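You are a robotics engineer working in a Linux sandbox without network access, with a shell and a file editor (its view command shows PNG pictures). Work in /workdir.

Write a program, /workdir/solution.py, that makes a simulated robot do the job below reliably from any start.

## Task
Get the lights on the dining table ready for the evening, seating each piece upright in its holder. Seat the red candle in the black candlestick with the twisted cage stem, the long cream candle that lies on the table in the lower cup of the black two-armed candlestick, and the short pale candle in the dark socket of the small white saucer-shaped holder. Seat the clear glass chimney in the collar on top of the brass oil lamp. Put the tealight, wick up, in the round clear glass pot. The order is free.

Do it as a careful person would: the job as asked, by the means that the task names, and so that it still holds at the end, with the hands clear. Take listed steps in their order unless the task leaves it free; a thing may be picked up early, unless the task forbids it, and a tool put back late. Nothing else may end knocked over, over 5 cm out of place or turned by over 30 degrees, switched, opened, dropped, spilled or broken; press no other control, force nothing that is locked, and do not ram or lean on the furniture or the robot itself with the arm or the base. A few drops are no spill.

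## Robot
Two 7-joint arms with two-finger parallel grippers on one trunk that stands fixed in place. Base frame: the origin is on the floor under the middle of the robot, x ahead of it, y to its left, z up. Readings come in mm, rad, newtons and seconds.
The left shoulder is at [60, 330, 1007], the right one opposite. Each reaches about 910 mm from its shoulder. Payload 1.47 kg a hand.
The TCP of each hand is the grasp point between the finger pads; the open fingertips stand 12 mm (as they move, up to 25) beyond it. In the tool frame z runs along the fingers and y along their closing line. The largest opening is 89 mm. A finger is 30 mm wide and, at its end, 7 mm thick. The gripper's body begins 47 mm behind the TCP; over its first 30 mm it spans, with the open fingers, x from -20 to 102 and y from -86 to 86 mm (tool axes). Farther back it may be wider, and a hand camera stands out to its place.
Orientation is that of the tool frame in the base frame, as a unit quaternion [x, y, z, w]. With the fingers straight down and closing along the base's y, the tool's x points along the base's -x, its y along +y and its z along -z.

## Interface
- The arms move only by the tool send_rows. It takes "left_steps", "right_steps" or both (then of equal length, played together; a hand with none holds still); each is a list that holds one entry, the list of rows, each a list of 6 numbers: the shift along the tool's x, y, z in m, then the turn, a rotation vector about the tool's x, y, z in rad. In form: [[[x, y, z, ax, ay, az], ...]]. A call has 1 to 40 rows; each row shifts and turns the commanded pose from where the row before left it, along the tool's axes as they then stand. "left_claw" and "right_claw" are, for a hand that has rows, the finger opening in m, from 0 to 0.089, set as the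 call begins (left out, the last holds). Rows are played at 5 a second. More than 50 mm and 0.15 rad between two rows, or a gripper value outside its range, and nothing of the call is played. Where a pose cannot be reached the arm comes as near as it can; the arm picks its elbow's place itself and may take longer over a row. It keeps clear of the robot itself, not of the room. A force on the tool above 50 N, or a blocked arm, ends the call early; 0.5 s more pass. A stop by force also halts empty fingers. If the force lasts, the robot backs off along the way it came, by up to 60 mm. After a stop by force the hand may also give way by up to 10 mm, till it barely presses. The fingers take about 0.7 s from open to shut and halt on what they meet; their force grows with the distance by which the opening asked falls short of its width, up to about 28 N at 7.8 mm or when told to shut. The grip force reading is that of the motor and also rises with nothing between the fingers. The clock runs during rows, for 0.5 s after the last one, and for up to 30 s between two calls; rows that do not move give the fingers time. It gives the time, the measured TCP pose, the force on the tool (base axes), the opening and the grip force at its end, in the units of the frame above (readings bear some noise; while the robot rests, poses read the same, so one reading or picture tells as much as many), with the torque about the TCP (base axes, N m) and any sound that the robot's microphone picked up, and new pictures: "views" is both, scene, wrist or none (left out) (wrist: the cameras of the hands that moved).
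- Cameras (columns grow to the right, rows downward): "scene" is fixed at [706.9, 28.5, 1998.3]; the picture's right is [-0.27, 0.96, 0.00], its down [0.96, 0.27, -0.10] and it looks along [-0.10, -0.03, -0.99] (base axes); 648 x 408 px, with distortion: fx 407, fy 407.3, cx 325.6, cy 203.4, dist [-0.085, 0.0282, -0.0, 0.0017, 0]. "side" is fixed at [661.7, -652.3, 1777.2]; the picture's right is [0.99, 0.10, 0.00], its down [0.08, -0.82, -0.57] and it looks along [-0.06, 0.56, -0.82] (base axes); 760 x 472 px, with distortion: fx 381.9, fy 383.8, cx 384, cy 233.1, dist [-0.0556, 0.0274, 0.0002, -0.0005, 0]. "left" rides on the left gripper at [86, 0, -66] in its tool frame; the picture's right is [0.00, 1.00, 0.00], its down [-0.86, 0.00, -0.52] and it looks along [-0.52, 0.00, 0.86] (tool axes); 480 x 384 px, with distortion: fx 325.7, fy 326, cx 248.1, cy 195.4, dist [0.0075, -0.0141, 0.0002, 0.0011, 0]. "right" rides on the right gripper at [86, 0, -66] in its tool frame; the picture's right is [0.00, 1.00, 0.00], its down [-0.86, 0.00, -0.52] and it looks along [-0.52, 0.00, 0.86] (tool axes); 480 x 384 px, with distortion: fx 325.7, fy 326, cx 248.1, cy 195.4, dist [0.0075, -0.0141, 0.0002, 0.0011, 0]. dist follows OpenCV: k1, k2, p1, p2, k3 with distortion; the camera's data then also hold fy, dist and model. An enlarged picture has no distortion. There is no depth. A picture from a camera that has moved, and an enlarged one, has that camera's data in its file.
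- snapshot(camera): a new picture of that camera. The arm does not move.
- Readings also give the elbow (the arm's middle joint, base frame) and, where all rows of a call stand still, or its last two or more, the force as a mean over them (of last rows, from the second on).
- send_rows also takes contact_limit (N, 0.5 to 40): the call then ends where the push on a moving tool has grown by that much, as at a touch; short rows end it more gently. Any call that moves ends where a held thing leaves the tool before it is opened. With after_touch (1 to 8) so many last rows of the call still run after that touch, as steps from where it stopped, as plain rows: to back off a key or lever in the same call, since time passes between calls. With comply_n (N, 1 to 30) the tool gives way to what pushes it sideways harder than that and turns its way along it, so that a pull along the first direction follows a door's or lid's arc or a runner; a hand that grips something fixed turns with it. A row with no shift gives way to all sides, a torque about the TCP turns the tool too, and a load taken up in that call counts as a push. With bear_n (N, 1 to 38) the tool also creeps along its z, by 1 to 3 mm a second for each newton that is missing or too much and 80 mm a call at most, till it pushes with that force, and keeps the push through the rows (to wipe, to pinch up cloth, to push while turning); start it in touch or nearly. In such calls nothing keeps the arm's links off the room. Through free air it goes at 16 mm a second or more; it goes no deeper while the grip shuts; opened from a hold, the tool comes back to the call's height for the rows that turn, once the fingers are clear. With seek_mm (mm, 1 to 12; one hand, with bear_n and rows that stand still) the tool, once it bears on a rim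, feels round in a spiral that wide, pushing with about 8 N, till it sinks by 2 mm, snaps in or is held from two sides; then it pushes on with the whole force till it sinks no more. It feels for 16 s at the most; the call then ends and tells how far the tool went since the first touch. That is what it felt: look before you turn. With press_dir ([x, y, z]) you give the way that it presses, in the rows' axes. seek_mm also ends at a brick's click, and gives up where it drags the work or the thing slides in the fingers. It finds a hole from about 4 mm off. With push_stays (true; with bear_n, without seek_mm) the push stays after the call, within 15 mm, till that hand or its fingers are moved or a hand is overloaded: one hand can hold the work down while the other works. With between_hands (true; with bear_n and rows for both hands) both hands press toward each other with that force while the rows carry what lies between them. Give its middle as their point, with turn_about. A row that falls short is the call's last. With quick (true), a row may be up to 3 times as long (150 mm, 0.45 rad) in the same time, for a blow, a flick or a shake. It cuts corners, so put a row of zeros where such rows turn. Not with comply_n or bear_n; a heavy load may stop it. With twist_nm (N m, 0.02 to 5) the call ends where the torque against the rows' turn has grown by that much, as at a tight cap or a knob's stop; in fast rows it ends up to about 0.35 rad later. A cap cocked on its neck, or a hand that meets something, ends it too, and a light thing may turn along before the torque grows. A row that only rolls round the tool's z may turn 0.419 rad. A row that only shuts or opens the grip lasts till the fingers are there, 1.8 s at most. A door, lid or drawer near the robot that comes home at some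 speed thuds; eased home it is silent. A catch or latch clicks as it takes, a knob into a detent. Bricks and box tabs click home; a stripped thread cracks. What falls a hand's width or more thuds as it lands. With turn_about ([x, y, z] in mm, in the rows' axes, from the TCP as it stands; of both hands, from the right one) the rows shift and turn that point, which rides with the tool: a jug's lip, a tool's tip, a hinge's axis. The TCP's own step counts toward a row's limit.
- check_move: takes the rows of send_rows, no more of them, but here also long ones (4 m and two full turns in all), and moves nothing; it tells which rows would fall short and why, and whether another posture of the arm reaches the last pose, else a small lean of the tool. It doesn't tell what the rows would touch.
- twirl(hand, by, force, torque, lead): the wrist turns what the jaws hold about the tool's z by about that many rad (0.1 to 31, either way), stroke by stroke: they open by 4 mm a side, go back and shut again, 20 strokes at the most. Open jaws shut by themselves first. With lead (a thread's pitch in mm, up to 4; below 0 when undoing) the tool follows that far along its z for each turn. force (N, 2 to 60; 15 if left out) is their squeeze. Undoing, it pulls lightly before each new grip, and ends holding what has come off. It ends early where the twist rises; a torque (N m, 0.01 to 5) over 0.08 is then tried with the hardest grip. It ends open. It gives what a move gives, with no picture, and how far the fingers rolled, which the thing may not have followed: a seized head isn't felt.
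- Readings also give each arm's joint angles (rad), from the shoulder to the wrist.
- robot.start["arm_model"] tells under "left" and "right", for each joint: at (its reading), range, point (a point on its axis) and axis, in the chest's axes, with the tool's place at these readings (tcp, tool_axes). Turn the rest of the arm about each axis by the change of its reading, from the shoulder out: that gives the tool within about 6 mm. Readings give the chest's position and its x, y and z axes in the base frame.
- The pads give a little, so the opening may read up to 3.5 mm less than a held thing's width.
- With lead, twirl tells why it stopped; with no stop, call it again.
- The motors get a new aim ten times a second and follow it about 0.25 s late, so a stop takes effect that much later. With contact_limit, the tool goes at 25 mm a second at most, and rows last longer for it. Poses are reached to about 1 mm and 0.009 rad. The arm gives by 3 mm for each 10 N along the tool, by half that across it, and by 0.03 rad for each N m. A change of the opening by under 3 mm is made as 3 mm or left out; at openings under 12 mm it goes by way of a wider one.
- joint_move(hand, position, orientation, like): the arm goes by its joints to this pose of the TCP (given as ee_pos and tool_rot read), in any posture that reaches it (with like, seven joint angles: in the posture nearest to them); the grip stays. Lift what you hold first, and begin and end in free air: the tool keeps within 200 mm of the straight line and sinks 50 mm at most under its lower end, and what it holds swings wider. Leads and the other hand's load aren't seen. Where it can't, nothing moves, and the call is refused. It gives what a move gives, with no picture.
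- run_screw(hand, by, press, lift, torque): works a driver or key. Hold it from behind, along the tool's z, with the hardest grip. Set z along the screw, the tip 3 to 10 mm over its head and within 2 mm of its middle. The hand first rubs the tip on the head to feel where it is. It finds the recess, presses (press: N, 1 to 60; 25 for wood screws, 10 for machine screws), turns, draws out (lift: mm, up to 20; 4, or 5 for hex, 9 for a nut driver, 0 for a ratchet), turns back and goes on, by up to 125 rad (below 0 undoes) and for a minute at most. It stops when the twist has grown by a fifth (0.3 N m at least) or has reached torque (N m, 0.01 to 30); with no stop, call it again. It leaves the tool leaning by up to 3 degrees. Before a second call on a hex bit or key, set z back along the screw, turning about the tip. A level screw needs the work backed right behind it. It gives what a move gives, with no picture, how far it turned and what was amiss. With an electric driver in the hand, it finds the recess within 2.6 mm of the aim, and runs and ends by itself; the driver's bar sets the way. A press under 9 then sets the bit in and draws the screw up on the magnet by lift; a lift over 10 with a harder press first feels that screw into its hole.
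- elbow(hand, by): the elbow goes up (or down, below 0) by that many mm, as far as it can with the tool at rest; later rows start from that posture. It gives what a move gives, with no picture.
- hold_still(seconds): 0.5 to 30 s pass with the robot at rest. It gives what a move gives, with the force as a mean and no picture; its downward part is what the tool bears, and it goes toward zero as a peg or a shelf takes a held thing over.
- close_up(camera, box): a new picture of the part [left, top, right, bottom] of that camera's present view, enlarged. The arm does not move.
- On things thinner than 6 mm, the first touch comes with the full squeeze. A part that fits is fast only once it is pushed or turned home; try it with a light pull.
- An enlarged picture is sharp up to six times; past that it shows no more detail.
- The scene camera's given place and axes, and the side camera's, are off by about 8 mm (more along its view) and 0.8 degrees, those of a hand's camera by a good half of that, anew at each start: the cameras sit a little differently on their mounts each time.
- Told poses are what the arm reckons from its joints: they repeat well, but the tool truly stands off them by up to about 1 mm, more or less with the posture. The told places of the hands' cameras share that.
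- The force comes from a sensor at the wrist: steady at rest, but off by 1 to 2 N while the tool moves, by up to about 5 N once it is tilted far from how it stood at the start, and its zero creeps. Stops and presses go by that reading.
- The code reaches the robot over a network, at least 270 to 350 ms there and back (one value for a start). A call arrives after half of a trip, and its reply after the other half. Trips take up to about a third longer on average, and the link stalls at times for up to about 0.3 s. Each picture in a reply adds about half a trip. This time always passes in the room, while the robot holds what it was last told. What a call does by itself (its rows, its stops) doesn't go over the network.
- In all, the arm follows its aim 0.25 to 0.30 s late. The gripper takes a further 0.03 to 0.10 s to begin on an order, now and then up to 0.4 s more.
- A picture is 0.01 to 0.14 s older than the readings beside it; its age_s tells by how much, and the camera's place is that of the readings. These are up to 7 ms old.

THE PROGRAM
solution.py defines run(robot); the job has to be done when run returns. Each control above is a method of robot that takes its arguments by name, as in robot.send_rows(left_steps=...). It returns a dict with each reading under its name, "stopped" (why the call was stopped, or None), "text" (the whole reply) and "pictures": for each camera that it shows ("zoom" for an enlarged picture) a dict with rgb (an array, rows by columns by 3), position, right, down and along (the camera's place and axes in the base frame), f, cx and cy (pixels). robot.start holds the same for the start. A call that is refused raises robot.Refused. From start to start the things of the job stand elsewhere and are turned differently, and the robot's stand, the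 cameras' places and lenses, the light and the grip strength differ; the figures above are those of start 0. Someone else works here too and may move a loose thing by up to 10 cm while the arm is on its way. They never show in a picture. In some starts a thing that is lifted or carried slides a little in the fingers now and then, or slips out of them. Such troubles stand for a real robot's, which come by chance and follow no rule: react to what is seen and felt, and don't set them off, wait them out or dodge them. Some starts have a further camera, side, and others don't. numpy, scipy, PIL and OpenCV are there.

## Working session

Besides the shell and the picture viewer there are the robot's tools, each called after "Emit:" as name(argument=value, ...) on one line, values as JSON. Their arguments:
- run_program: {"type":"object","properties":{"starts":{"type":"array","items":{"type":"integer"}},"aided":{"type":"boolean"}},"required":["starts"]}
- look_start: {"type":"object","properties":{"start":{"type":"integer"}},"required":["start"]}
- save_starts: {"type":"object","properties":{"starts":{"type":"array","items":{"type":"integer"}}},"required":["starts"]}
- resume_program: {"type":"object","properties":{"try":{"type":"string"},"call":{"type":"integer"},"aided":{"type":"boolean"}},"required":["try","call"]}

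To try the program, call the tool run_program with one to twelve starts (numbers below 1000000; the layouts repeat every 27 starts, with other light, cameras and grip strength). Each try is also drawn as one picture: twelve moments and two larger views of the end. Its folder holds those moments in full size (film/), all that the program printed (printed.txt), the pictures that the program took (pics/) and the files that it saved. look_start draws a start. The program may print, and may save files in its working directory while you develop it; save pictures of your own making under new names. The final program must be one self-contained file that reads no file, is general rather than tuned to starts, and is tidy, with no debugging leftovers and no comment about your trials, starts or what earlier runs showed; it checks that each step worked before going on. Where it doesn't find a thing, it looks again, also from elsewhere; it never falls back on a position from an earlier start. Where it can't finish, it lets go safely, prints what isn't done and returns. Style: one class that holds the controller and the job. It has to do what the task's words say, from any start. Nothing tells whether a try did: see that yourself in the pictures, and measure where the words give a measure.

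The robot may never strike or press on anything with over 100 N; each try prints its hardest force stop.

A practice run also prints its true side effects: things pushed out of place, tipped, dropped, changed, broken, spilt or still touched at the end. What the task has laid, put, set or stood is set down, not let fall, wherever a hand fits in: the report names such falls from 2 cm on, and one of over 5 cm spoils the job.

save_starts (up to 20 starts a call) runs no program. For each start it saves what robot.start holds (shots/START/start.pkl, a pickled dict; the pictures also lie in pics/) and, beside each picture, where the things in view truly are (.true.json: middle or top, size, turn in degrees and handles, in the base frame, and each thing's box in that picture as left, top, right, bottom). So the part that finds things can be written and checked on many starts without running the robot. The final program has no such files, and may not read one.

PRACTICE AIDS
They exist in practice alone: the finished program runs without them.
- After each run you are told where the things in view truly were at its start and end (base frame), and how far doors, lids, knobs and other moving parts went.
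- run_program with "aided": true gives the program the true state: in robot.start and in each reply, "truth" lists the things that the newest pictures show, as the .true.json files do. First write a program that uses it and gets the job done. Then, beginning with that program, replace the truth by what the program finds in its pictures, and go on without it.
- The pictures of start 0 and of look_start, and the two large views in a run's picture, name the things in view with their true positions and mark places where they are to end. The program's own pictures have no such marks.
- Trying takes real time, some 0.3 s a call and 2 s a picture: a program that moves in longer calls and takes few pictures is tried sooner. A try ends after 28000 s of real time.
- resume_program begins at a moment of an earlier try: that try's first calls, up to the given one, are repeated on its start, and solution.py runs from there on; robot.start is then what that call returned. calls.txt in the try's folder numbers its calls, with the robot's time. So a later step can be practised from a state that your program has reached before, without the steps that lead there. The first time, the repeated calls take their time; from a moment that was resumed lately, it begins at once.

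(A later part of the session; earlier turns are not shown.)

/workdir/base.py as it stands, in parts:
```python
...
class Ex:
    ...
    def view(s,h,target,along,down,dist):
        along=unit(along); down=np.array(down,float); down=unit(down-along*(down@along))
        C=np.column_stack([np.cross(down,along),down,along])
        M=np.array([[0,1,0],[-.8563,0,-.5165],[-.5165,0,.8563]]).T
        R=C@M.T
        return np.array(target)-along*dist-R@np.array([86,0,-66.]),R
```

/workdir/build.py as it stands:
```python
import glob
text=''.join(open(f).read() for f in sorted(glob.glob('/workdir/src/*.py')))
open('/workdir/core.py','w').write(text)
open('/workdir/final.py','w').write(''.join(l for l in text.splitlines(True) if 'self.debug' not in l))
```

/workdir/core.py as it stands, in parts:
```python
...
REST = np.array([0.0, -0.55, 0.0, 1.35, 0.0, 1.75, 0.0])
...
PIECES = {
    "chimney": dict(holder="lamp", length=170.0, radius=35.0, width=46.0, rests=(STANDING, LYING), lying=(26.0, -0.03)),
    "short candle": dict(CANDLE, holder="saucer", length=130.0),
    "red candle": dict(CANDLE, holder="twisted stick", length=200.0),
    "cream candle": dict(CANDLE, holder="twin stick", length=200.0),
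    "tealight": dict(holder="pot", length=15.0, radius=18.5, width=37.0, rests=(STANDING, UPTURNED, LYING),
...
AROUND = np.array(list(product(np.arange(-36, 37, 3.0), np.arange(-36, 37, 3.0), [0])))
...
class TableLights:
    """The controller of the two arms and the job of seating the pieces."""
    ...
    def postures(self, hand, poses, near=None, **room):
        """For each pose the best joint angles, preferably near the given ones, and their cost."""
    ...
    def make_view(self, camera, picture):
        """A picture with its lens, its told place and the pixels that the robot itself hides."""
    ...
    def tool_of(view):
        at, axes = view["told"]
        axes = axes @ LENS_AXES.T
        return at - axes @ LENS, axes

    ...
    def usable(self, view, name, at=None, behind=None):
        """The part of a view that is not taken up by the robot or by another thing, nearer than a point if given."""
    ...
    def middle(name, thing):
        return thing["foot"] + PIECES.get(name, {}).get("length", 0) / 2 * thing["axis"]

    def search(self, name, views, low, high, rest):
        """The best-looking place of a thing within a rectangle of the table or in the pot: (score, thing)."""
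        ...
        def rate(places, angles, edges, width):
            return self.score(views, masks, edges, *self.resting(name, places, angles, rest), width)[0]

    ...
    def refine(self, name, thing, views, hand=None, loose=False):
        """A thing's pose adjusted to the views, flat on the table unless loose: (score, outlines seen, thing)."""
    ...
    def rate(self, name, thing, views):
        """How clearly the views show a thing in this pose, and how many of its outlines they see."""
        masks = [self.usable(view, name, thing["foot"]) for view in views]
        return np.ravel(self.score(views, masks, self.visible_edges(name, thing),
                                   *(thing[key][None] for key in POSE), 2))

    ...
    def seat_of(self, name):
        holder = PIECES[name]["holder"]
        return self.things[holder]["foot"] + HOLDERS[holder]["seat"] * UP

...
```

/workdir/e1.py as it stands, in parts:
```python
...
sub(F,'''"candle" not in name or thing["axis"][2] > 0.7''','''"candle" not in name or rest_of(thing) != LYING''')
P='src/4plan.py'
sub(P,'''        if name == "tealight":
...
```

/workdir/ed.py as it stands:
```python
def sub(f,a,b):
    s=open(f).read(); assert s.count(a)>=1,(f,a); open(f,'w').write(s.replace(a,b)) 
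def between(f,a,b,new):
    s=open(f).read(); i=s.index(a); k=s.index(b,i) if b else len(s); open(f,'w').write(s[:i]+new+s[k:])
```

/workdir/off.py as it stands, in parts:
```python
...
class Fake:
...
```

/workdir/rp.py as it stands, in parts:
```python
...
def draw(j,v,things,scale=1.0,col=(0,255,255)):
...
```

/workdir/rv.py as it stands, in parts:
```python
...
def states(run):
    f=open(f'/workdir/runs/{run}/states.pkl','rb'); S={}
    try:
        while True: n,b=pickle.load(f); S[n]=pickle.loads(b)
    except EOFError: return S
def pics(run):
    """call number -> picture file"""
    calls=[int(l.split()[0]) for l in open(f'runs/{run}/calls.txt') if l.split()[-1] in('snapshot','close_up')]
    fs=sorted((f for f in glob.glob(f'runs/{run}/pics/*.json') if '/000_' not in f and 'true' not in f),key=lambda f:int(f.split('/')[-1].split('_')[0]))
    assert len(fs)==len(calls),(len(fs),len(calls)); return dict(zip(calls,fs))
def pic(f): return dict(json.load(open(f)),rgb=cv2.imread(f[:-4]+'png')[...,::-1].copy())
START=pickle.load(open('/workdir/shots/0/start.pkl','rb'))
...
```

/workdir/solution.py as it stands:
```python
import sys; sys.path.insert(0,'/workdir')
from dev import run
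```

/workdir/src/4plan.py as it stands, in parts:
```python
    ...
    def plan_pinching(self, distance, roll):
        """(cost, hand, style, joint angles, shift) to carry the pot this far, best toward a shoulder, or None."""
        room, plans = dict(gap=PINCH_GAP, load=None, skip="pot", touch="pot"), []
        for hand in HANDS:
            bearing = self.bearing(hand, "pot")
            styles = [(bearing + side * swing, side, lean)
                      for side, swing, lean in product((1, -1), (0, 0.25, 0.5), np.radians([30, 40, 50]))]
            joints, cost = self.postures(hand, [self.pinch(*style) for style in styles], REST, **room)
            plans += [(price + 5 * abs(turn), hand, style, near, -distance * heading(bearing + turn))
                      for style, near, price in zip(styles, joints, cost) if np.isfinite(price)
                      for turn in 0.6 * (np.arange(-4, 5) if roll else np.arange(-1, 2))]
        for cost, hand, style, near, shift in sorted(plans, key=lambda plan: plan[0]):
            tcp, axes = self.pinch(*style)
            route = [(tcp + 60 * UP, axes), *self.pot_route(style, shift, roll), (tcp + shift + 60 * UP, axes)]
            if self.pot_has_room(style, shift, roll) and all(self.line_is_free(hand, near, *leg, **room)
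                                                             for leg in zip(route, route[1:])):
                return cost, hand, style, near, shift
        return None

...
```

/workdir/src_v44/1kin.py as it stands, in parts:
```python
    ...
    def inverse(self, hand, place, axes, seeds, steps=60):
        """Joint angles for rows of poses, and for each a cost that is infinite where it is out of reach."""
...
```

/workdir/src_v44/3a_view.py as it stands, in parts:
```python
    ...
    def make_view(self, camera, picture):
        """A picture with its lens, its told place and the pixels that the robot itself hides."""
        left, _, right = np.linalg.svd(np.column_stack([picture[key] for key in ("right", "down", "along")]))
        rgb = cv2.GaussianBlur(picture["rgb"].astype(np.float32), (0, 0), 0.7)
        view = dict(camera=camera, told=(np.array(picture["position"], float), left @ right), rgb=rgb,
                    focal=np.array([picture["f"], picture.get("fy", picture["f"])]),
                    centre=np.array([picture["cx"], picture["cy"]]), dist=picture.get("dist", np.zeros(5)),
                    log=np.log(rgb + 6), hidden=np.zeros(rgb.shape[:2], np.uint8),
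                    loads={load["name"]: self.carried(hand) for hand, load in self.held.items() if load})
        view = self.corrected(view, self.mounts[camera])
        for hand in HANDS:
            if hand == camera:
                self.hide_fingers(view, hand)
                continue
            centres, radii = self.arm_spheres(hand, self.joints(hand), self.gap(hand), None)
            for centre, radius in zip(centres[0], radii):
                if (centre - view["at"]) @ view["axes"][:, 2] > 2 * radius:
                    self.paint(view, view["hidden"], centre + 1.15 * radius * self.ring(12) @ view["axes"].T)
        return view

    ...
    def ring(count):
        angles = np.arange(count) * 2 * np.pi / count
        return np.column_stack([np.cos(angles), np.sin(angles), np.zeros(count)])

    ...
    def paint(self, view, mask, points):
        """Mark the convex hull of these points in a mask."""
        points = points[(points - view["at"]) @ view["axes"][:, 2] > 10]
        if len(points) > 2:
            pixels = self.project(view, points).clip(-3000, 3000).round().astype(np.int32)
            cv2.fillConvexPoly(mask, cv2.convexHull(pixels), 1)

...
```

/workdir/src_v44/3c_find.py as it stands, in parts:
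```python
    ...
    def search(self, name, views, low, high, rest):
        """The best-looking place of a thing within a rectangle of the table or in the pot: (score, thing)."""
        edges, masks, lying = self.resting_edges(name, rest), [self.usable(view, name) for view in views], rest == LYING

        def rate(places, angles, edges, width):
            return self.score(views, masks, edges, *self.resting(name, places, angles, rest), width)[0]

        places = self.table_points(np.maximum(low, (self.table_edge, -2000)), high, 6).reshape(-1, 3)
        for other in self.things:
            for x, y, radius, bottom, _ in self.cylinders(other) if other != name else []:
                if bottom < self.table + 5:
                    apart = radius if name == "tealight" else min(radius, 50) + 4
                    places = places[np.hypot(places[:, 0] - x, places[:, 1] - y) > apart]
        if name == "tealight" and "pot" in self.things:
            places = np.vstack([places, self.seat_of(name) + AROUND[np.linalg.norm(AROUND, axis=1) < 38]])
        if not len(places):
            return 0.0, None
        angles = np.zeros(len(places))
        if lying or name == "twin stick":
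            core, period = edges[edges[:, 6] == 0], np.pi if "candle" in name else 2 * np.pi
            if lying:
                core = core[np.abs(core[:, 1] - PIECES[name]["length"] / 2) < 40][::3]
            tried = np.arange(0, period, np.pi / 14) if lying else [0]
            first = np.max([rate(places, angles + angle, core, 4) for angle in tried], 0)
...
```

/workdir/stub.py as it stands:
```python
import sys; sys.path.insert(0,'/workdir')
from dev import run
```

```bash
cd /workdir && grep -n "pour\|pinch\|stopped\|out \|!!" runs/050_start177/dev.txt | cut -c1-250; cat runs/050_start177/printed.txt runs/050_start143/printed.txt | cut -c1-200; diff src_v44/3c_find.py src/3c_find.py; diff src_v44/5job.py src/5job.py
```

```text
1:[241 476s] ---- pour (array([ 909., -216.,  768.]), 0, -16.0)
2:[243 476s] pinch (np.float64(1.355158421712391), 'right', (np.float64(0.6349517976173104), 1, np.float64(0.8726646259971648)), array([ 0.1 ,  1.02,  0.12,  1.09,  0.33,  0.38, -0.82]), array([-148.64,  -20.18,   -0.  ]))
3:[251 493s]   stopped send_rows stopped in row 9 (right hand): the held thing left the tool; the commanded 
4:[252 494s]   stopped send_rows stopped in row 1 (right hand): the held thing left the tool; the commanded 
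5:[257 499s] poured (array([ 893., -202.,  768.]), 0, -28.0) (array([ 914., -205.,  775.]), 0, 0.0)
8:[286 548s] ---- pour (array([ 893., -202.,  768.]), 0, -28.0)
9:[288 548s] pinch None
10:[288 548s] !! tealight no hand can move the pot
11:[288 548s] poured (array([ 893., -202.,  768.]), 0, -28.0) (array([ 914., -205.,  775.]), 0, 0.0)
14:[290 548s] !! tealight no hand can take the tealight and seat it
17:[292 548s] !! tealight no hand can take the tealight and seat it
20:[294 548s] !! tealight no hand can take the tealight and seat it
23:[296 548s] !! tealight no hand can take the tealight and seat it
All five pieces are seated.
{'tealight', 'short candle', 'chimney', 'cream candle', 'red candle'} (array([ 914., -205.,  775.]), 0, 0.0) (array([ 893., -202.,  768.]), 0, -28.0)
Setback: no hand can move the pot
Setback: no hand can take the tealight and seat it
Setback: no hand can take the tealight and seat it
Setback: no hand can take the tealight and seat it
Setback: no hand can take the tealight and seat it
{'short candle', 'chimney', 'cream candle', 'red candle'} (array([ 914., -205.,  775.]), 0, 0.0) (array([ 893., -202.,  768.]), 0, -28.0)
All five pieces are seated.
{'red candle', 'chimney', 'short candle', 'cream candle', 'tealight'} (array([ 705., -283.,  775.]), 0, 139.0) (array([ 696., -286.,  768.]), 0, 58.0)
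{'red candle', 'chimney', 'short candle', 'cream candle', 'tealight'} (array([ 705., -318.,  775.]), 0, 39.0) (array([ 697., -318.,  768.]), 0, 61.0)
77c77
<     def line_up(self, hand, angle):
---
>     def line_up(self, hand, angle, stand):
82c82
<             if not self.measure(hand, [self.photograph(hand), self.side_view(OTHER[hand], name)]):
---
>             if not self.measure(hand, [self.photograph(hand), self.side_view(OTHER[hand], name)], stand):
96c96,97
<         holder, way = HOLDERS[PIECES[load["name"]]["holder"]], heading(angle)
---
>         holder = PIECES[load["name"]]["holder"]
>         stand, way = self.things[holder], heading(angle)
98c99
<             tcp, axes = self.line_up(hand, angle)
---
>             tcp, axes = self.line_up(hand, angle, stand)
100c101
<             if self.lower(hand) < 0.55 * (holder["rim"] - holder["seat"]):
---
>             if self.lower(hand) < 0.55 * (HOLDERS[holder]["rim"] - HOLDERS[holder]["seat"]):
157,159c158,160
<     def draw_pot(self):
<         """Take the pot by its wall and set it down a little nearer, so that a hand can reach deep into it."""
<         plan = self.plan_drawing()
---
>     def move_pot(self, distance, roll=0.0):
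>         """Take the pot by its wall, carry it this far and set it down; with a roll, empty it there and put it back."""
>         plan = self.plan_pinching(distance, roll)
161c162
<             raise RuntimeError("the pot cannot be brought nearer")
---
>             raise RuntimeError("no hand can move the pot")
172,173c173,180
<         self.shift(hand, [(6 * UP, 2), (shift, 4)], contact_limit=12)
<         self.shift(hand, [((tcp - self.pose(hand)[0]) * UP, 1.5)])
---
>         passed = list(takewhile(lambda pose: not self.glide(hand, pose, row=4, contact_limit=12),
>                                 self.pot_route(style, shift, roll)))
>         if roll:
>             self.things.pop("tealight")
>             self.doubted.add("tealight")
>             for place, axes in passed[::-1]:
>                 self.glide(hand, (place + 25 * UP, axes), row=6, contact_limit=12)
>         self.shift(hand, [((tcp - self.pose(hand)[0]) * UP, 1.5)], contact_limit=5)
187,188c194,196
<             self.setbacks[name] = MOST_SETBACKS
<             raise RuntimeError("the tealight has tipped over in the pot, where the fingers do not reach it")
---
>             self.setbacks[name] += 1
>             self.move_pot(POUR_SHIFT, POUR_ROLL)
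>             return
200c208
<             self.draw_pot()
---
>             self.move_pot(POT_SHIFT)
```

```bash
cd /workdir && sed -n 376,385p runs/050_start143/calls.txt; cat > t57.py <<'E'
from rv import *
run='050_start143'; S=states(run); P=pics(run)
for n in (379,380,381,382): print(n,S[n]['things'].get('tealight'),P.get(n))
j=TableLights(Fake(START))
for k,v in S[379].items(): setattr(j,k,v)
j.state['left_joint angles']=REST; j.state['right_finger_gap']=54.
A=pic(P[381]); tcp,axes=j.tool_of(j.make_view('right',A)); j.state['right_joint angles']=j.postures('right',[(tcp,axes)],REST,load=None,skip='tealight',touch='tealight')[0][0]
V=[j.make_view('right',A),j.make_view('scene',pic(P[379])),j.make_view('scene',pic(P[380]))]
t=j.things['tealight']; print('rate',j.rate('tealight',t,V[1:]),j.rate('tealight',t,V),j.refine('tealight',t,V,'right')[:2])
for U in (V[1:],V):
  for rest in PIECES['tealight']['rests']:
    m=j.middle('tealight',t); sc,th=j.search('tealight',U,m[:2]-125,m[:2]+125,rest); print(len(U),rest,round(sc,2),j.middle('tealight',th),j.refine('tealight',th,U,'right' if len(U)==3 else None)[:2])
ims=[draw(j,v,{'tealight':t,'pot':j.things['pot']},1) for v in V[:2]]
h=max(i.shape[0] for i in ims); cv2.imwrite('v/c.png',np.hstack([np.pad(i,((0,h-i.shape[0]),(0,0),(0,0))) for i in ims]))
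E
python3 t57.py
```

```text
376 779.2 s close_up
377 779.7 s close_up
378 780.3 s snapshot
379 785.2 s joint_move
380 785.6 s close_up
381 786.1 s close_up
382 790.8 s send_rows
383 793.6 s joint_move
384 795.8 s joint_move
385 796.2 s snapshot
379 {'foot': array([631.  , -92.5 , 778.61]), 'axis': array([-0., -1.,  0.]), 'way': array([-0., -1.,  0.])} None
380 {'foot': array([631.  , -92.5 , 778.61]), 'axis': array([-0., -1.,  0.]), 'way': array([-0., -1.,  0.])} runs/050_start143/pics/430_zoom.json
381 {'foot': array([631.  , -92.5 , 778.61]), 'axis': array([-0., -1.,  0.]), 'way': array([-0., -1.,  0.])} runs/050_start143/pics/431_zoom.json
382 {'foot': array([ 740.55, -290.85,  786.61]), 'axis': array([-0.92, -0.4 ,  0.  ]), 'way': array([-0.92, -0.4 ,  0.  ])} NoneTraceback (most recent call last):
  File "/workdir/t57.py", line 8, in <module>
    V=[j.make_view('right',A),j.make_view('scene',pic(P[379])),j.make_view('scene',pic(P[380]))]
                                                      ~^^^^^
KeyError: 379
```

```bash
cd /workdir && sed -i 's/P\[381\]/P[378]/; s/P\[379\]/P[376]/; s/P\[380\]/P[377]/; /^for n in (379/d' t57.py && python3 t57.py
```

```text
rate [0.69 2.  ] [0.56 2.78] (np.float64(0.6485889434814454), np.float64(2.7777777777777777))
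2 1 0.66 [ 731.84 -305.64  775.61] (np.float64(0.6578579953983519), np.float64(0.5294117647058824))
2 -1 0.8 [ 731.84 -305.64  775.61] (np.float64(0.8010360757948946), np.float64(0.5555555555555556))
2 0 0.86 [ 733.34 -292.14  786.61] (np.float64(0.8568795204162598), np.float64(0.7142857142857143))
3 1 0.55 [ 731.84 -305.64  775.61] (np.float64(0.5456102140174419), np.float64(0.5294117647058824))
3 -1 0.66 [ 731.84 -305.64  775.61] (np.float64(0.6638234338473596), np.float64(0.5555555555555556))
3 0 0.87 [ 731.84 -290.64  786.61] (np.float64(0.8651711745779342), np.float64(0.8))
```

View /workdir/v/c.png

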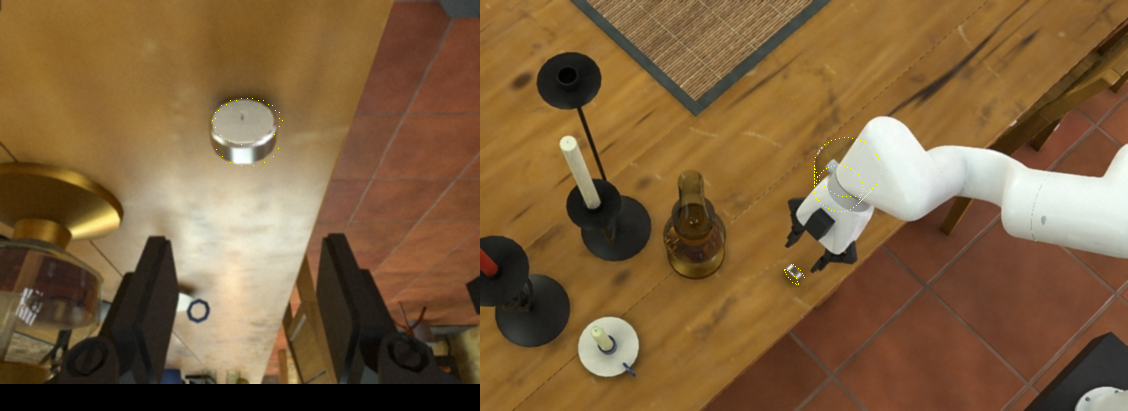

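```bash
cd /workdir && grep -n "def arm_spheres" -A32 src/1kin.py; cat >> t57.py <<'E'
j.state['right_joint angles']=j.inverse('right',tcp[None],axes[None],[np.array([0.23,0.64,0.04,1.72,0.6,0.75,1.39])])[0][0]; print(j.state['right_joint angles'])
ims=[]
for n in (376,377):
    v=j.make_view('scene',pic(P[n])); m=j.usable(v,'tealight'); v['rgb']=v['rgb']*(0.55+0.45*m)[...,None]; ims.append(draw(j,v,{'tealight':S[382]['things']['tealight']},2)[100:700,400:1100])
cv2.imwrite('v/c.png',np.hstack(ims))
E
python3 t57.py | tail -1
```

```text
63:    def arm_spheres(self, hand, joints, gap, load):
64-        """Spheres round the arm, the gripper and its load; the first few are the fingertips."""
65-        tcp, tool, points, hinges = self.forward(hand, joints)
66-        tip, side, knuckle = fingertip(gap), gap / 2, 46 + 0.35 * gap
67-        half = [(8, side + 5, tip - 8, 9), (-8, side + 5, tip - 8, 9), (0, side + 6, tip - 24, 16),
68-                (0, side + 10, tip - 42, 16), (0, knuckle, -38 - 0.33 * gap, 14), (0, 28, -72, 28),
69-                (0, 14, -105, 40)]
70-        local = [(x, s * y, z, r) for x, y, z, r in half for s in (1, -1)]
71-        local += [(0, 0, -72, 28), (0, 0, -145, 43), (0, 0, -190, 45), (0, 0, -240, 52),
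72-                  (95, 0, -95, 22), (62, 0, -118, 14), (-48, 0, -111, 28)]
73-        if load is not None:
74-            piece = PIECES[load["name"]]
75-            radius = piece["radius"]
76-            for along in np.linspace(min(radius, piece["length"] / 2) - load["sag"], piece["length"] - radius / 2, 9):
77-                slim = load["name"] == "chimney" and along > 80
78-                local.append((*(load["foot"] + along * load["axis"]), 21 if slim else radius + 1))
79-        local = np.array(local)
80-        centres = [tcp[:, None] + local[:, :3] @ tool.transpose(0, 2, 1)]
81-        radii = list(local[:, 3])
82-        shoulder, elbow, wrist = points[:, 1], points[:, 3], points[:, 5]
83-        forearm = hinges[:, 4] * np.sign(((wrist - elbow) * hinges[:, 4]).sum(1, keepdims=True))
84-        links = [(wrist + s * 35 * hinges[:, 5], 56) for s in (1, -1)]
85-        links += [(wrist - back * forearm, 60) for back in (70, 140, 210, 280)]
86-        links += [(elbow + s * 35 * hinges[:, 3], 66) for s in (1, -1)]
87-        links += [(shoulder + part * (elbow - shoulder), 70) for part in (0, 0.35, 0.7)]
88-        centres.append(np.stack([centre for centre, _ in links], 1))
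89-        return np.concatenate(centres, 1), np.array(radii + [radius for _, radius in links])
90-
91-    def cylinders(self, name):
92-        """Upright cylinders (x, y, radius, bottom, top) that enclose a thing."""
93-        foot, axis = self.things[name]["foot"], self.things[name]["axis"]
94-        if name in HOLDERS:
95-            parts = [(foot, *part) for part in HOLDERS[name]["bulk"]]
[0.14 0.49 0.1  1.7  0.49 0.91 1.5 ]
```

View /workdir/v/c.png

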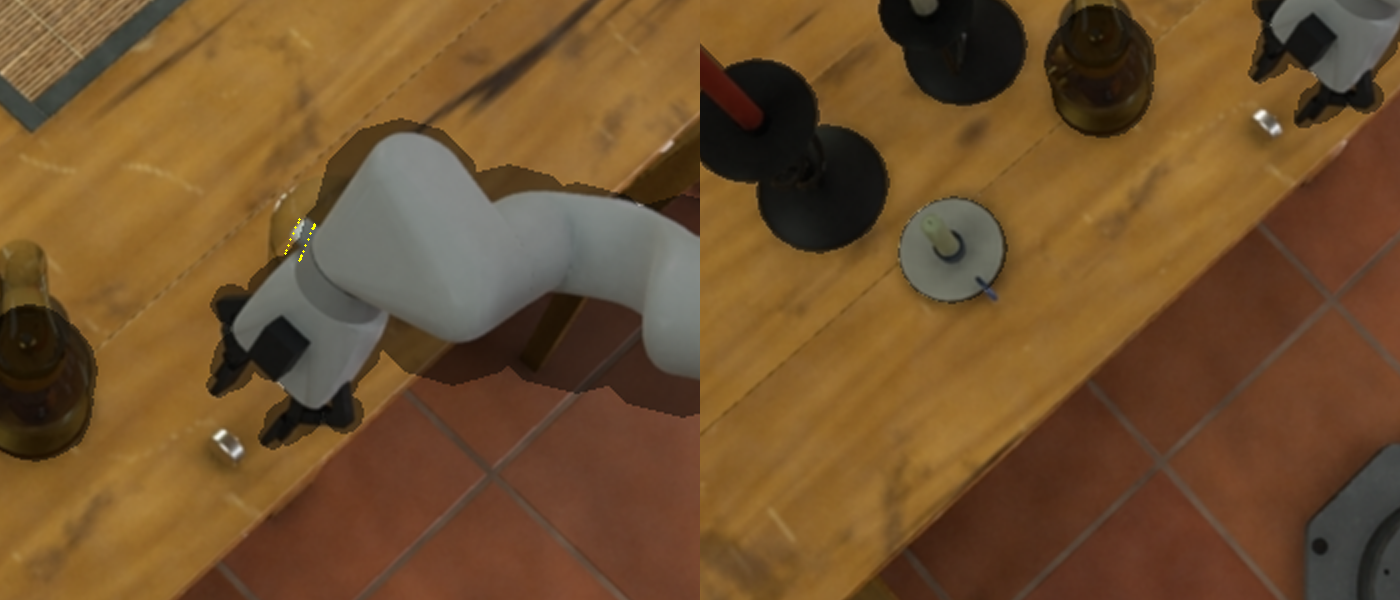

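```bash
cd /workdir && cat t47.py; python3 - <<'E'
from ed import *
sub('src/3a_view.py','''                if (centre - view["at"]) @ view["axes"][:, 2] > 2 * radius:
                    self.paint(view, view["hidden"], centre + 1.15 * radius * self.ring(12) @ view["axes"].T)''','''                if (centre - view["at"]) @ view["axes"][:, 2] > 2 * radius:
                    cover = 1.15 * radius + 10 * (radius > 40)
                    self.paint(view, view["hidden"], centre + cover * self.ring(12) @ view["axes"].T)''')
sub('src/3c_find.py','''            places = np.vstack([places, self.seat_of(name) + AROUND[np.linalg.norm(AROUND, axis=1) < 38]])
''','''            floor = self.seat_of(name) + AROUND[np.linalg.norm(AROUND, axis=1) < 38]
            places = np.vstack([places, floor[((floor[:, :2] > low) & (floor[:, :2] < high)).all(1)]])
''')
sub('src/3c_find.py','within a rectangle of the table or in the pot: (score','within a rectangle, on the table or in the pot: (score')
E
python3 build.py; sed -i 's/j.search(.tealight.,U,m\[:2\]-125,m\[:2\]+125,rest)/j.search("tealight",U,m[:2]-250,m[:2]+250,rest)/' t57.py; python3 t57.py; grep -h "pinch (" runs/04[89]*/dev.txt runs/050*/dev.txt | sed 's/.*np.float64(\(0\.[5-9][0-9]\)[0-9]*)), array.*/\1/' | sort | uniq -c; grep -c "left the tool" runs/04[389]*/dev.txt runs/050*/dev.txt; grep "pinch (" runs/049_start177/dev.txt | cut -c1-200
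```

```text
from off import *
np.set_printoptions(precision=1,suppress=True,linewidth=200)
def prep(i):
    j=job(i); j.table_edge=j.things['lamp']['foot'][0]-224
    for t in j.things.values(): t.setdefault('way',UP)
    for n in list(PIECES)[:4]: j.things[n]=dict(foot=j.seat_of(n),axis=UP.copy(),way=UP)
    if i==15: j.things['pot']['foot'][:2]=913,-211
    j.things['tealight']=dict(foot=j.seat_of('tealight')+[10,0,15],axis=-UP,way=UP)
    return j
if __name__=='__main__':
  for i in map(int,sys.argv[1:]) if sys.argv[1:] else range(27):
    j=prep(i); t=time.time(); q=j.plan_pinching(POUR_SHIFT,POUR_ROLL)
    print(i,j.things['pot']['foot'][:2],j.table_edge,q and (round(float(q[0]),1),q[1],np.degrees(q[2][0]).round().item(),q[2][1],np.degrees(q[2][2]).round().item(),q[4][:2].round().tolist()),round(time.time()-t),flush=True)
rate [0.69 2.  ] [0.56 2.78] (np.float64(0.6485889434814454), np.float64(2.7777777777777777))
2 1 0.47 [870.5  -57.5  767.61] (np.float64(0.471802282333374), np.float64(1.1764705882352942))
2 -1 0.49 [635.   -99.5  767.61] (np.float64(0.4234752655029297), np.float64(2.0))
2 0 0.85 [633.5  -99.5  778.61] (np.float64(0.8332257270812988), np.float64(2.0))
3 1 0.47 [870.5  -57.5  767.61] (np.float64(0.4723224401473999), np.float64(1.1764705882352942))
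3 -1 0.47 [ 633.5  -102.5   767.61] (np.float64(0.4014536009894477), np.float64(3.0))
3 0 0.78 [875.   -50.   778.61] (np.float64(0.6668243067605155), np.float64(1.1666666666666667))
[0.14 0.49 0.1  1.7  0.49 0.91 1.5 ]
     13 0.52
      3 0.87
runs/043_start150/dev.txt:0
runs/043_start177/dev.txt:0
runs/043_start3/dev.txt:0
runs/043_start7/dev.txt:0
runs/048_start160/dev.txt:0
runs/049_start148/dev.txt:0
runs/049_start149/dev.txt:0
runs/049_start161/dev.txt:0
runs/049_start177/dev.txt:0
runs/050_start143/dev.txt:1
runs/050_start144/dev.txt:0
runs/050_start161/dev.txt:0
runs/050_start177/dev.txt:2
```

```bash
cd /workdir && (python3 t47.py 0 1 2 3 4 5 6 7 8 9 10 11 12 13 > a.txt 2>&1 & python3 t47.py 14 15 16 17 18 19 20 21 22 23 24 25 26 > b.txt 2>&1; wait); cat a.txt b.txt; cat runs/049_start177/dev.txt | cut -c1-200 | head -8
```

```text
0 [ 862. -274.] 516.0 (0.8, 'right', 33.0, 1, 50.0, [-150.0, -10.0]) 0
1 [ 871. -251.] 516.0 (0.8, 'right', 34.0, 1, 50.0, [-149.0, -15.0]) 0
2 [ 801. -354.] 516.0 (0.7, 'right', -31.0, -1, 50.0, [-150.0, 5.0]) 0
3 [ 860. -210.] 566.0 (0.8, 'right', 37.0, 1, 50.0, [-148.0, -22.0]) 0
4 [ 818. -257.] 516.0 (0.7, 'right', 34.0, 1, 50.0, [-149.0, -14.0]) 0
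5 [ 860. -372.] 516.0 (0.8, 'right', -32.0, -1, 50.0, [-150.0, 8.0]) 0
6 [ 793. -188.] 516.0 (0.7, 'right', 40.0, 1, 50.0, [-147.0, -29.0]) 0
7 [ 895. -338.] 516.0 (0.8, 'right', -29.0, -1, 50.0, [-150.0, 1.0]) 0
8 [ 784. -331.] 566.0 (3.7, 'right', -29.0, -1, 50.0, [-124.0, 85.0]) 0
9 [ 644. -317.] 516.0 (9.8, 'right', 1.0, -1, 30.0, [31.0, 147.0]) 0
10 [ 887. -296.] 566.0 (0.8, 'right', -26.0, -1, 50.0, [-150.0, -6.0]) 0
11 [ 871. -250.] 516.0 (0.8, 'right', 34.0, 1, 50.0, [-149.0, -15.0]) 0
12 [ 833. -163.] 516.0 (0.8, 'right', 41.0, 1, 50.0, [-147.0, -32.0]) 0
13 [ 871. -384.] 516.0 (0.8, 'right', -32.0, -1, 50.0, [-150.0, 10.0]) 0
14 [ 820. -144.] 516.0 (0.8, 'right', -15.0, -1, 50.0, [-146.0, -36.0]) 0
15 [ 913. -211.] 516.0 (5.5, 'right', 37.0, 1, 50.0, [-111.0, -101.0]) 0
16 [ 811. -148.] 516.0 (0.8, 'right', -15.0, -1, 50.0, [-146.0, -35.0]) 0
17 [ 831. -229.] 566.0 (0.7, 'right', 36.0, 1, 50.0, [-149.0, -19.0]) 0
18 [ 807. -389.] 516.0 (0.7, 'right', -33.0, -1, 50.0, [-150.0, 12.0]) 0
19 [ 820. -251.] 516.0 (0.7, 'right', 35.0, 1, 50.0, [-149.0, -16.0]) 0
20 [ 863. -372.] 566.0 (0.8, 'right', -32.0, -1, 50.0, [-150.0, 8.0]) 0
21 [ 844. -292.] 516.0 (0.9, 'right', 17.0, 1, 30.0, [-150.0, -7.0]) 1
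22 [ 911. -177.] 566.0 (0.9, 'right', 39.0, 1, 50.0, [-148.0, -27.0]) 0
23 [ 831. -377.] 516.0 (0.7, 'right', -32.0, -1, 50.0, [-150.0, 9.0]) 0
24 [ 861. -228.] 516.0 (0.8, 'right', 36.0, 1, 50.0, [-149.0, -19.0]) 0
25 [ 910. -293.] 566.0 (0.9, 'right', 31.0, 1, 50.0, [-150.0, -6.0]) 0
26 [ 658. -358.] 516.0 (6.8, 'right', -31.0, -1, 30.0, [-48.0, 142.0]) 0
[244 477s] ---- pour (array([ 913., -211.,  768.]), 0, -8.0)
[246 477s] pinch None
[246 477s] !! tealight no hand can move the pot
[246 477s] poured (array([ 913., -211.,  768.]), 0, -8.0) (array([ 932., -204.,  775.]), 0, 21.0)
[248 477s] direct tealight None
[248 477s] relay None
[248 477s] !! tealight no hand can take the tealight and seat it
[250 477s] direct tealight None
```

```bash
cd /workdir && python3 - <<'E'
from ed import *
sub('src/4plan.py','''        """(cost, hand, style, joint angles, shift) to carry the pot this far, best toward a shoulder, or None."""
''','''        """(cost, hand, style, joint angles, shift) to carry the pot this far, best toward a shoulder, or None.

        For a roll, a flat pinch is preferred, which has more of the wall between the pads.
        """
''')
sub('src/4plan.py','''            plans += [(price + 5 * abs(turn), hand,''','''            cost += 25 * roll * np.array(styles)[:, 2]
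            plans += [(price + 5 * abs(turn), hand,''')
E
python3 build.py; (python3 t47.py 0 1 2 3 4 5 6 7 8 9 10 11 12 13 > a.txt 2>&1 & python3 t47.py 14 15 16 17 18 19 20 21 22 23 24 25 26 > b.txt 2>&1; wait); cat a.txt b.txt
```

```text
0 [ 862. -274.] 516.0 (27.1, 'right', 18.0, 1, 30.0, [-150.0, -10.0]) 0
1 [ 871. -251.] 516.0 (27.1, 'right', -9.0, -1, 30.0, [-149.0, -15.0]) 0
2 [ 801. -354.] 516.0 (27.0, 'right', -16.0, -1, 30.0, [-150.0, 5.0]) 0
3 [ 860. -210.] 566.0 (27.1, 'right', 23.0, 1, 30.0, [-148.0, -22.0]) 0
4 [ 818. -257.] 516.0 (27.0, 'right', 20.0, 1, 30.0, [-149.0, -14.0]) 0
5 [ 860. -372.] 516.0 (27.1, 'right', -17.0, -1, 30.0, [-150.0, 8.0]) 0
6 [ 793. -188.] 516.0 (27.0, 'right', 25.0, 1, 30.0, [-147.0, -29.0]) 0
7 [ 895. -338.] 516.0 (35.8, 'right', -29.0, -1, 40.0, [-150.0, 1.0]) 1
8 [ 784. -331.] 566.0 (30.1, 'right', -29.0, -1, 30.0, [-124.0, 85.0]) 0
9 [ 644. -317.] 516.0 (36.0, 'right', 1.0, -1, 30.0, [31.0, 147.0]) 0
10 [ 887. -296.] 566.0 (27.1, 'right', 17.0, 1, 30.0, [-150.0, -6.0]) 0
11 [ 871. -250.] 516.0 (27.1, 'right', -9.0, -1, 30.0, [-149.0, -15.0]) 0
12 [ 833. -163.] 516.0 (27.1, 'right', 27.0, 1, 30.0, [-147.0, -32.0]) 0
13 [ 871. -384.] 516.0 (27.2, 'right', -4.0, 1, 30.0, [-150.0, 10.0]) 0
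14 [ 820. -144.] 516.0 (27.1, 'right', -1.0, -1, 30.0, [-146.0, -36.0]) 0
15 [ 913. -211.] 516.0 (31.9, 'right', 37.0, 1, 30.0, [-111.0, -101.0]) 0
16 [ 811. -148.] 516.0 (27.0, 'right', -1.0, -1, 30.0, [-146.0, -35.0]) 0
17 [ 831. -229.] 566.0 (27.0, 'right', 22.0, 1, 30.0, [-149.0, -19.0]) 0
18 [ 807. -389.] 516.0 (27.0, 'right', -19.0, -1, 30.0, [-150.0, 12.0]) 0
19 [ 820. -251.] 516.0 (27.0, 'right', 20.0, 1, 30.0, [-149.0, -16.0]) 0
20 [ 863. -372.] 566.0 (27.1, 'right', -17.0, -1, 30.0, [-150.0, 8.0]) 0
21 [ 844. -292.] 516.0 (27.0, 'right', 17.0, 1, 30.0, [-150.0, -7.0]) 0
22 [ 911. -177.] 566.0 (27.2, 'right', -4.0, -1, 30.0, [-148.0, -27.0]) 0
23 [ 831. -377.] 516.0 (27.0, 'right', -18.0, -1, 30.0, [-150.0, 9.0]) 0
24 [ 861. -228.] 516.0 (27.1, 'right', -7.0, -1, 30.0, [-149.0, -19.0]) 0
25 [ 910. -293.] 566.0 (27.2, 'right', 17.0, 1, 30.0, [-150.0, -6.0]) 0
26 [ 658. -358.] 516.0 (33.0, 'right', -31.0, -1, 30.0, [-48.0, 142.0]) 0
```

```bash
cd /workdir && echo Pour2 > mode.txt; cp stub.py solution.py
```

```text
(no output)
```

Emit:
run_program(starts=[143,177,145,144], aided=true)

```text
start 143: the program ran to its end; ended at 870 s after 425 calls; force stops 0; side effects: none; picture: runs/053_start143/film.png
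truly, at the start (base frame, mm): spare candle middle [630.0, -20.0, 770.0], turned -180.0 degrees; twisted candlestick socket top [910.0, 300.0, 995.0], turned -180.0 degrees; spare candle middle [710.0, -100.0, 770.0], turned -180.0 degrees; twin candlestick low socket top [884.0, 118.0, 1006.0], turned 180.0 degrees; candle middle [640.0, 345.0, 770.0], turned -180.0 degrees; chamberstick socket top [760.0, 240.0, 772.0], turned 120.0 degrees; lamp chimney middle [604.0, 219.0, 845.0], turned -58.0 degrees; lamp gallery top [790.0, 0.0, 900.0], turned 180.0 degrees; tealight middle [850.0, -480.0, 767.0], turned 153.0 degrees; glass pot top [784.0, -331.0, 768.0], turned 55.0 degrees
truly, at the end (base frame, mm): spare candle middle [911.0, 300.0, 1095.0], turned 72.0 degrees; twisted candlestick socket top [910.0, 300.0, 995.0], turned 180.0 degrees; spare candle middle [884.0, 118.0, 1106.0], turned 59.0 degrees; twin candlestick low socket top [884.0, 118.0, 1006.0], turned -180.0 degrees; candle middle [760.0, 240.0, 837.0], turned 35.0 degrees; chamberstick socket top [760.0, 240.0, 772.0], turned 120.0 degrees; lamp chimney middle [790.0, 1.0, 985.0], turned -21.0 degrees; lamp gallery top [790.0, 0.0, 900.0], turned 180.0 degrees; tealight middle [755.0, -293.0, 775.0], turned -173.0 degrees; glass pot top [770.0, -288.0, 768.0], turned 45.0 degrees
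truly, parts that move: lamp wick wheel turns from 0 (shut) to 90 (open) degrees: 0 at the start, 0 to 0 on the way, 0 at the end
All five pieces are seated.
{'red candle', 'chimney', 'tealight', 'cream candle', 'short candle'} (array([ 805., -345.,  775.]), 0, 173.0) (array([ 797., -347.,  768.]), 0, 32.0)
{'red candle', 'chimney', 'tealight', 'cream candle', 'short candle'} (array([ 755., -293.,  775.]), 0, -173.0) (array([ 770., -288.,  768.]), 0, 45.0)

start 177: the program ran to its end; ended at 840 s after 431 calls; force stops 0; side effects: none; picture: runs/053_start177/film.png
truly, at the start (base frame, mm): spare candle middle [580.0, -120.0, 770.0], turned 180.0 degrees; twisted candlestick socket top [860.0, 200.0, 995.0], turned 180.0 degrees; spare candle middle [660.0, -200.0, 770.0], turned 180.0 degrees; twin candlestick low socket top [834.0, 18.0, 1006.0], turned 180.0 degrees; candle middle [590.0, 245.0, 770.0], turned 180.0 degrees; chamberstick socket top [710.0, 140.0, 772.0], turned 120.0 degrees; lamp chimney middle [588.0, 71.0, 845.0], turned -171.0 degrees; lamp gallery top [740.0, -100.0, 900.0], turned 180.0 degrees; tealight middle [646.0, -440.0, 767.0], turned 7.0 degrees; glass pot top [947.0, -209.0, 768.0], turned -5.0 degrees
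truly, at the end (base frame, mm): spare candle middle [860.0, 200.0, 1095.0], turned 73.0 degrees; twisted candlestick socket top [860.0, 200.0, 995.0], turned 180.0 degrees; spare candle middle [833.0, 17.0, 1106.0], turned 43.0 degrees; twin candlestick low socket top [834.0, 18.0, 1006.0], turned 180.0 degrees; candle middle [710.0, 138.0, 837.0], turned 31.0 degrees; chamberstick socket top [710.0, 140.0, 772.0], turned 120.0 degrees; lamp chimney middle [742.0, -102.0, 985.0], turned 133.0 degrees; lamp gallery top [740.0, -100.0, 900.0], turned 180.0 degrees; tealight middle [913.0, -199.0, 775.0], turned 132.0 degrees; glass pot top [909.0, -209.0, 768.0], turned -20.0 degrees
truly, parts that move: lamp wick wheel turns from 0 (shut) to 90 (open) degrees: 0 at the start, 0 to 0 on the way, 0 at the end
Setback: the short candle slipped out of the fingers
All five pieces are seated.
{'red candle', 'chimney', 'tealight', 'cream candle', 'short candle'} (array([ 913., -199.,  775.]), 0, 132.0) (array([ 909., -209.,  768.]), 0, -20.0)
Setback: no hand can move the pot
Setback: no hand can take the tealight and seat it
Setback: no hand can take the tealight and seat it
Setback: no hand can take the tealight and seat it
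Setback: no hand can take the tealight and seat it
{'red candle', 'chimney', 'cream candle', 'short candle'} (array([ 913., -199.,  775.]), 0, 132.0) (array([ 909., -209.,  768.]), 0, -20.0)

start 145: the program ran to its end; ended at 1000 s after 500 calls; force stops 0; side effects: none; picture: runs/053_start145/film.png
truly, at the start (base frame, mm): spare candle middle [630.0, 30.0, 770.0], turned 180.0 degrees; twisted candlestick socket top [910.0, 350.0, 995.0], turned 180.0 degrees; spare candle middle [710.0, -50.0, 770.0], turned 180.0 degrees; twin candlestick low socket top [884.0, 167.0, 1006.0], turned 180.0 degrees; candle middle [640.0, 395.0, 770.0], turned 180.0 degrees; chamberstick socket top [760.0, 290.0, 772.0], turned 120.0 degrees; lamp chimney middle [790.0, 163.0, 845.0], turned -112.0 degrees; lamp gallery top [790.0, 50.0, 900.0], turned 180.0 degrees; tealight middle [793.0, -136.0, 767.0], turned 41.0 degrees; glass pot top [887.0, -296.0, 768.0], turned 92.0 degrees
truly, at the end (base frame, mm): spare candle middle [910.0, 349.0, 1095.0], turned 83.0 degrees; twisted candlestick socket top [910.0, 350.0, 995.0], turned 180.0 degrees; spare candle middle [884.0, 167.0, 1106.0], turned 63.0 degrees; twin candlestick low socket top [884.0, 167.0, 1006.0], turned 180.0 degrees; candle middle [760.0, 290.0, 837.0], turned 38.0 degrees; chamberstick socket top [760.0, 290.0, 772.0], turned 120.0 degrees; lamp chimney middle [791.0, 48.0, 985.0], turned -83.0 degrees; lamp gallery top [790.0, 50.0, 900.0], turned 180.0 degrees; tealight middle [881.0, -279.0, 775.0], turned 79.0 degrees; glass pot top [873.0, -283.0, 768.0], turned 77.0 degrees
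truly, parts that move: lamp wick wheel turns from 0 (shut) to 90 (open) degrees: 0 at the start, 0 to 0 on the way, 0 at the end
All five pieces are seated.
{'cream candle', 'tealight', 'chimney', 'short candle', 'red candle'} (array([ 882., -299.,  775.]), 0, 103.0) (array([ 872., -292.,  768.]), 0, 73.0)
{'cream candle', 'tealight', 'chimney', 'short candle', 'red candle'} (array([ 881., -279.,  775.]), 0, 79.0) (array([ 873., -283.,  768.]), 0, 77.0)

start 144: the program ran to its end; ended at 1084 s after 522 calls; force stops 0; side effects: none; picture: runs/053_start144/film.png
truly, at the start (base frame, mm): spare candle middle [580.0, -70.0, 770.0], turned 180.0 degrees; twisted candlestick socket top [860.0, 250.0, 995.0], turned 180.0 degrees; spare candle middle [660.0, -150.0, 770.0], turned 180.0 degrees; twin candlestick low socket top [834.0, 68.0, 1006.0], turned 180.0 degrees; candle middle [590.0, 295.0, 770.0], turned 180.0 degrees; chamberstick socket top [710.0, 190.0, 772.0], turned 120.0 degrees; lamp chimney middle [660.0, 60.0, 845.0], turned 85.0 degrees; lamp gallery top [740.0, -50.0, 900.0], turned 180.0 degrees; tealight middle [646.0, -418.0, 767.0], turned 133.0 degrees; glass pot top [644.0, -317.0, 768.0], turned -178.0 degrees
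truly, at the end (base frame, mm): spare candle middle [859.0, 250.0, 1095.0], turned 58.0 degrees; twisted candlestick socket top [860.0, 250.0, 995.0], turned 180.0 degrees; spare candle middle [834.0, 67.0, 1106.0], turned 48.0 degrees; twin candlestick low socket top [834.0, 68.0, 1006.0], turned 180.0 degrees; candle middle [711.0, 189.0, 837.0], turned 29.0 degrees; chamberstick socket top [710.0, 190.0, 772.0], turned 120.0 degrees; lamp chimney middle [741.0, -50.0, 985.0], turned 105.0 degrees; lamp gallery top [740.0, -50.0, 900.0], turned 180.0 degrees; tealight middle [654.0, -329.0, 775.0], turned -74.0 degrees; glass pot top [645.0, -329.0, 768.0], turned 179.0 degrees
truly, parts that move: lamp wick wheel turns from 0 (shut) to 90 (open) degrees: 0 at the start, 0 to 0 on the way, 0 at the end
All five pieces are seated.
{'chimney', 'red candle', 'cream candle', 'short candle', 'tealight'} (array([ 651., -321.,  775.]), 0, -6.0) (array([ 643., -322.,  768.]), 0, -180.0)
{'chimney', 'red candle', 'cream candle', 'short candle', 'tealight'} (array([ 654., -329.,  775.]), 0, -74.0) (array([ 645., -329.,  768.]), 0, 179.0)
```

```bash
cd /workdir && for s in 143 177 145; do echo == $s; grep "pour\|pinch\|left the tool\|out \|!!" runs/053_start$s/dev.txt | sed 's/np.float64//g; s/array//g' | cut -c1-210 | head -14; done
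```

```text
== 143
[226 460s] ---- pour (([ 784., -332.,  768.]), 0, 55.0)
[228 460s] pinch ((30.110002225443054), 'right', ((-0.5007140151359789), -1, (0.5235987755982988)), ([ 0.05,  0.81,  0.17,  1.77,  0.96, -0.72, -0.47]), ([-123.74,   84.78,   -0.  ]))
[243 501s]    out (([ 689., -283.,  822.]), 94, 178.0) (([ 681., -285.,  860.]), 0, -28.0) (([ 694., -133.,  767.]), 180, -175.0)
[256 535s] poured (([ 797., -346.,  768.]), 0, 32.0) (([ 694., -133.,  767.]), 180, -175.0)
[365 746s] ---- pour (([ 797., -347.,  768.]), 0, 32.0)
[367 746s] pinch ((27.19385054365109), 'right', ((0.4781528930194348), 1, (0.5235987755982988)), ([ 0.06,  0.64, -0.05,  1.71,  2.15,  0.41, -2.51]), ([-149.96,    3.28,   -0.  ]))
[395 815s] poured (([ 770., -288.,  768.]), 0, 45.0) (([ 755., -293.,  775.]), 0, -173.0)
== 177
[284 558s] ---- pour (([ 909., -214.,  768.]), 0, -14.0)
[286 558s] pinch ((35.11154773579635), 'right', ((0.6368211285597364), 1, (0.5235987755982988)), ([-0.23,  1.15,  0.74,  1.23,  0.6 , -0.03, -1.52]), ([ -34.78, -145.91,   -0.  ]))
[301 599s]    out (([ 865., -336.,  824.]), 97, 8.0) (([ 870., -328.,  862.]), 0, 34.0) (([ 861., -472.,  767.]), 180, -69.0)
[314 630s] poured (([ 909., -209.,  768.]), 0, -20.0) (([ 861., -472.,  767.]), 180, -69.0)
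[421 831s] ---- pour (([ 909., -209.,  768.]), 0, -20.0)
[423 831s] pinch None
[423 831s] !! tealight no hand can move the pot
[423 831s] poured (([ 909., -209.,  768.]), 0, -20.0) (([ 913., -199.,  775.]), 0, 132.0)
[425 831s] !! tealight no hand can take the tealight and seat it
[427 831s] !! tealight no hand can take the tealight and seat it
[429 831s] !! tealight no hand can take the tealight and seat it
[431 831s] !! tealight no hand can take the tealight and seat it
== 145
[222 452s] ---- pour (([ 887., -296.,  768.]), 0, 92.0)
[224 452s] pinch ((27.127453993531454), 'right', ((0.2911284905822903), 1, (0.5235987755982988)), ([-0.07,  1.03,  0.22,  1.4 , -0.18, -0.31, -0.23]), ([-149.87,   -6.17,   -0.  ]))
[254 526s] poured (([ 738., -273.,  840.]), 0, -42.0) (([ 717., -306.,  804.]), 109, -53.0)
[362 727s] ---- pour (([ 872., -292.,  768.]), 0, 73.0)
[364 727s] pinch ((27.09711979736002), 'right', ((0.2964279389226217), 1, (0.5235987755982988)), ([-0.06,  0.98,  0.18,  1.49, -0.22, -0.36, -0.17]), ([-149.84,   -6.96,   -0.  ]))
[392 801s] poured (([ 731., -264.,  846.]), 0, -11.0) (([ 741., -279.,  823.]), 97, -40.0)
```

```bash
cd /workdir && sed -n '/^\[365/,$p' runs/053_start143/dev.txt | sed 's/np.float64//g; s/array//g' | cut -c1-210; sed -n 366,396p runs/053_start143/calls.txt | tr '\n' ';'
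```

```text
[365 746s] ---- pour (([ 797., -347.,  768.]), 0, 32.0)
[367 746s] pinch ((27.19385054365109), 'right', ((0.4781528930194348), 1, (0.5235987755982988)), ([ 0.06,  0.64, -0.05,  1.71,  2.15,  0.41, -2.51]), ([-149.96,    3.28,   -0.  ]))
[390 810s]   stopped send_rows stopped in row 12 (right hand): the force on the tool changed by as much as
[395 815s] poured (([ 770., -288.,  768.]), 0, 45.0) (([ 755., -293.,  775.]), 0, -173.0)
[425 869s]   find tealight 0.98 (([ 756.94, -291.71,  775.45]), ([0., 0., 1.])) (([ 755., -293.,  775.]), 0, -173.0)
[425 869s] looked 759.9 564.0 missing set()
366 752.3 s joint_move;367 754.7 s joint_move;368 755.1 s snapshot;369 755.6 s close_up;370 756.1 s close_up;371 761.4 s send_rows;372 763.4 s send_rows;373 766.1 s send_rows;374 774.5 s send_rows;375 777.4 s send_rows;376 779.9 s send_rows;377 782.4 s send_rows;378 785.0 s send_rows;379 787.5 s send_rows;380 789.4 s send_rows;381 791.5 s send_rows;382 793.7 s send_rows;383 795.9 s send_rows;384 798.0 s send_rows;385 800.2 s send_rows;386 807.1 s send_rows;387 810.3 s send_rows;388 812.0 s send_rows;389 814.9 s send_rows;390 815.4 s snapshot;391 815.9 s close_up;392 816.6 s close_up;393 819.2 s joint_move;394 822.1 s joint_move;395 823.6 s send_rows;396 826.2 s joint_move;
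```

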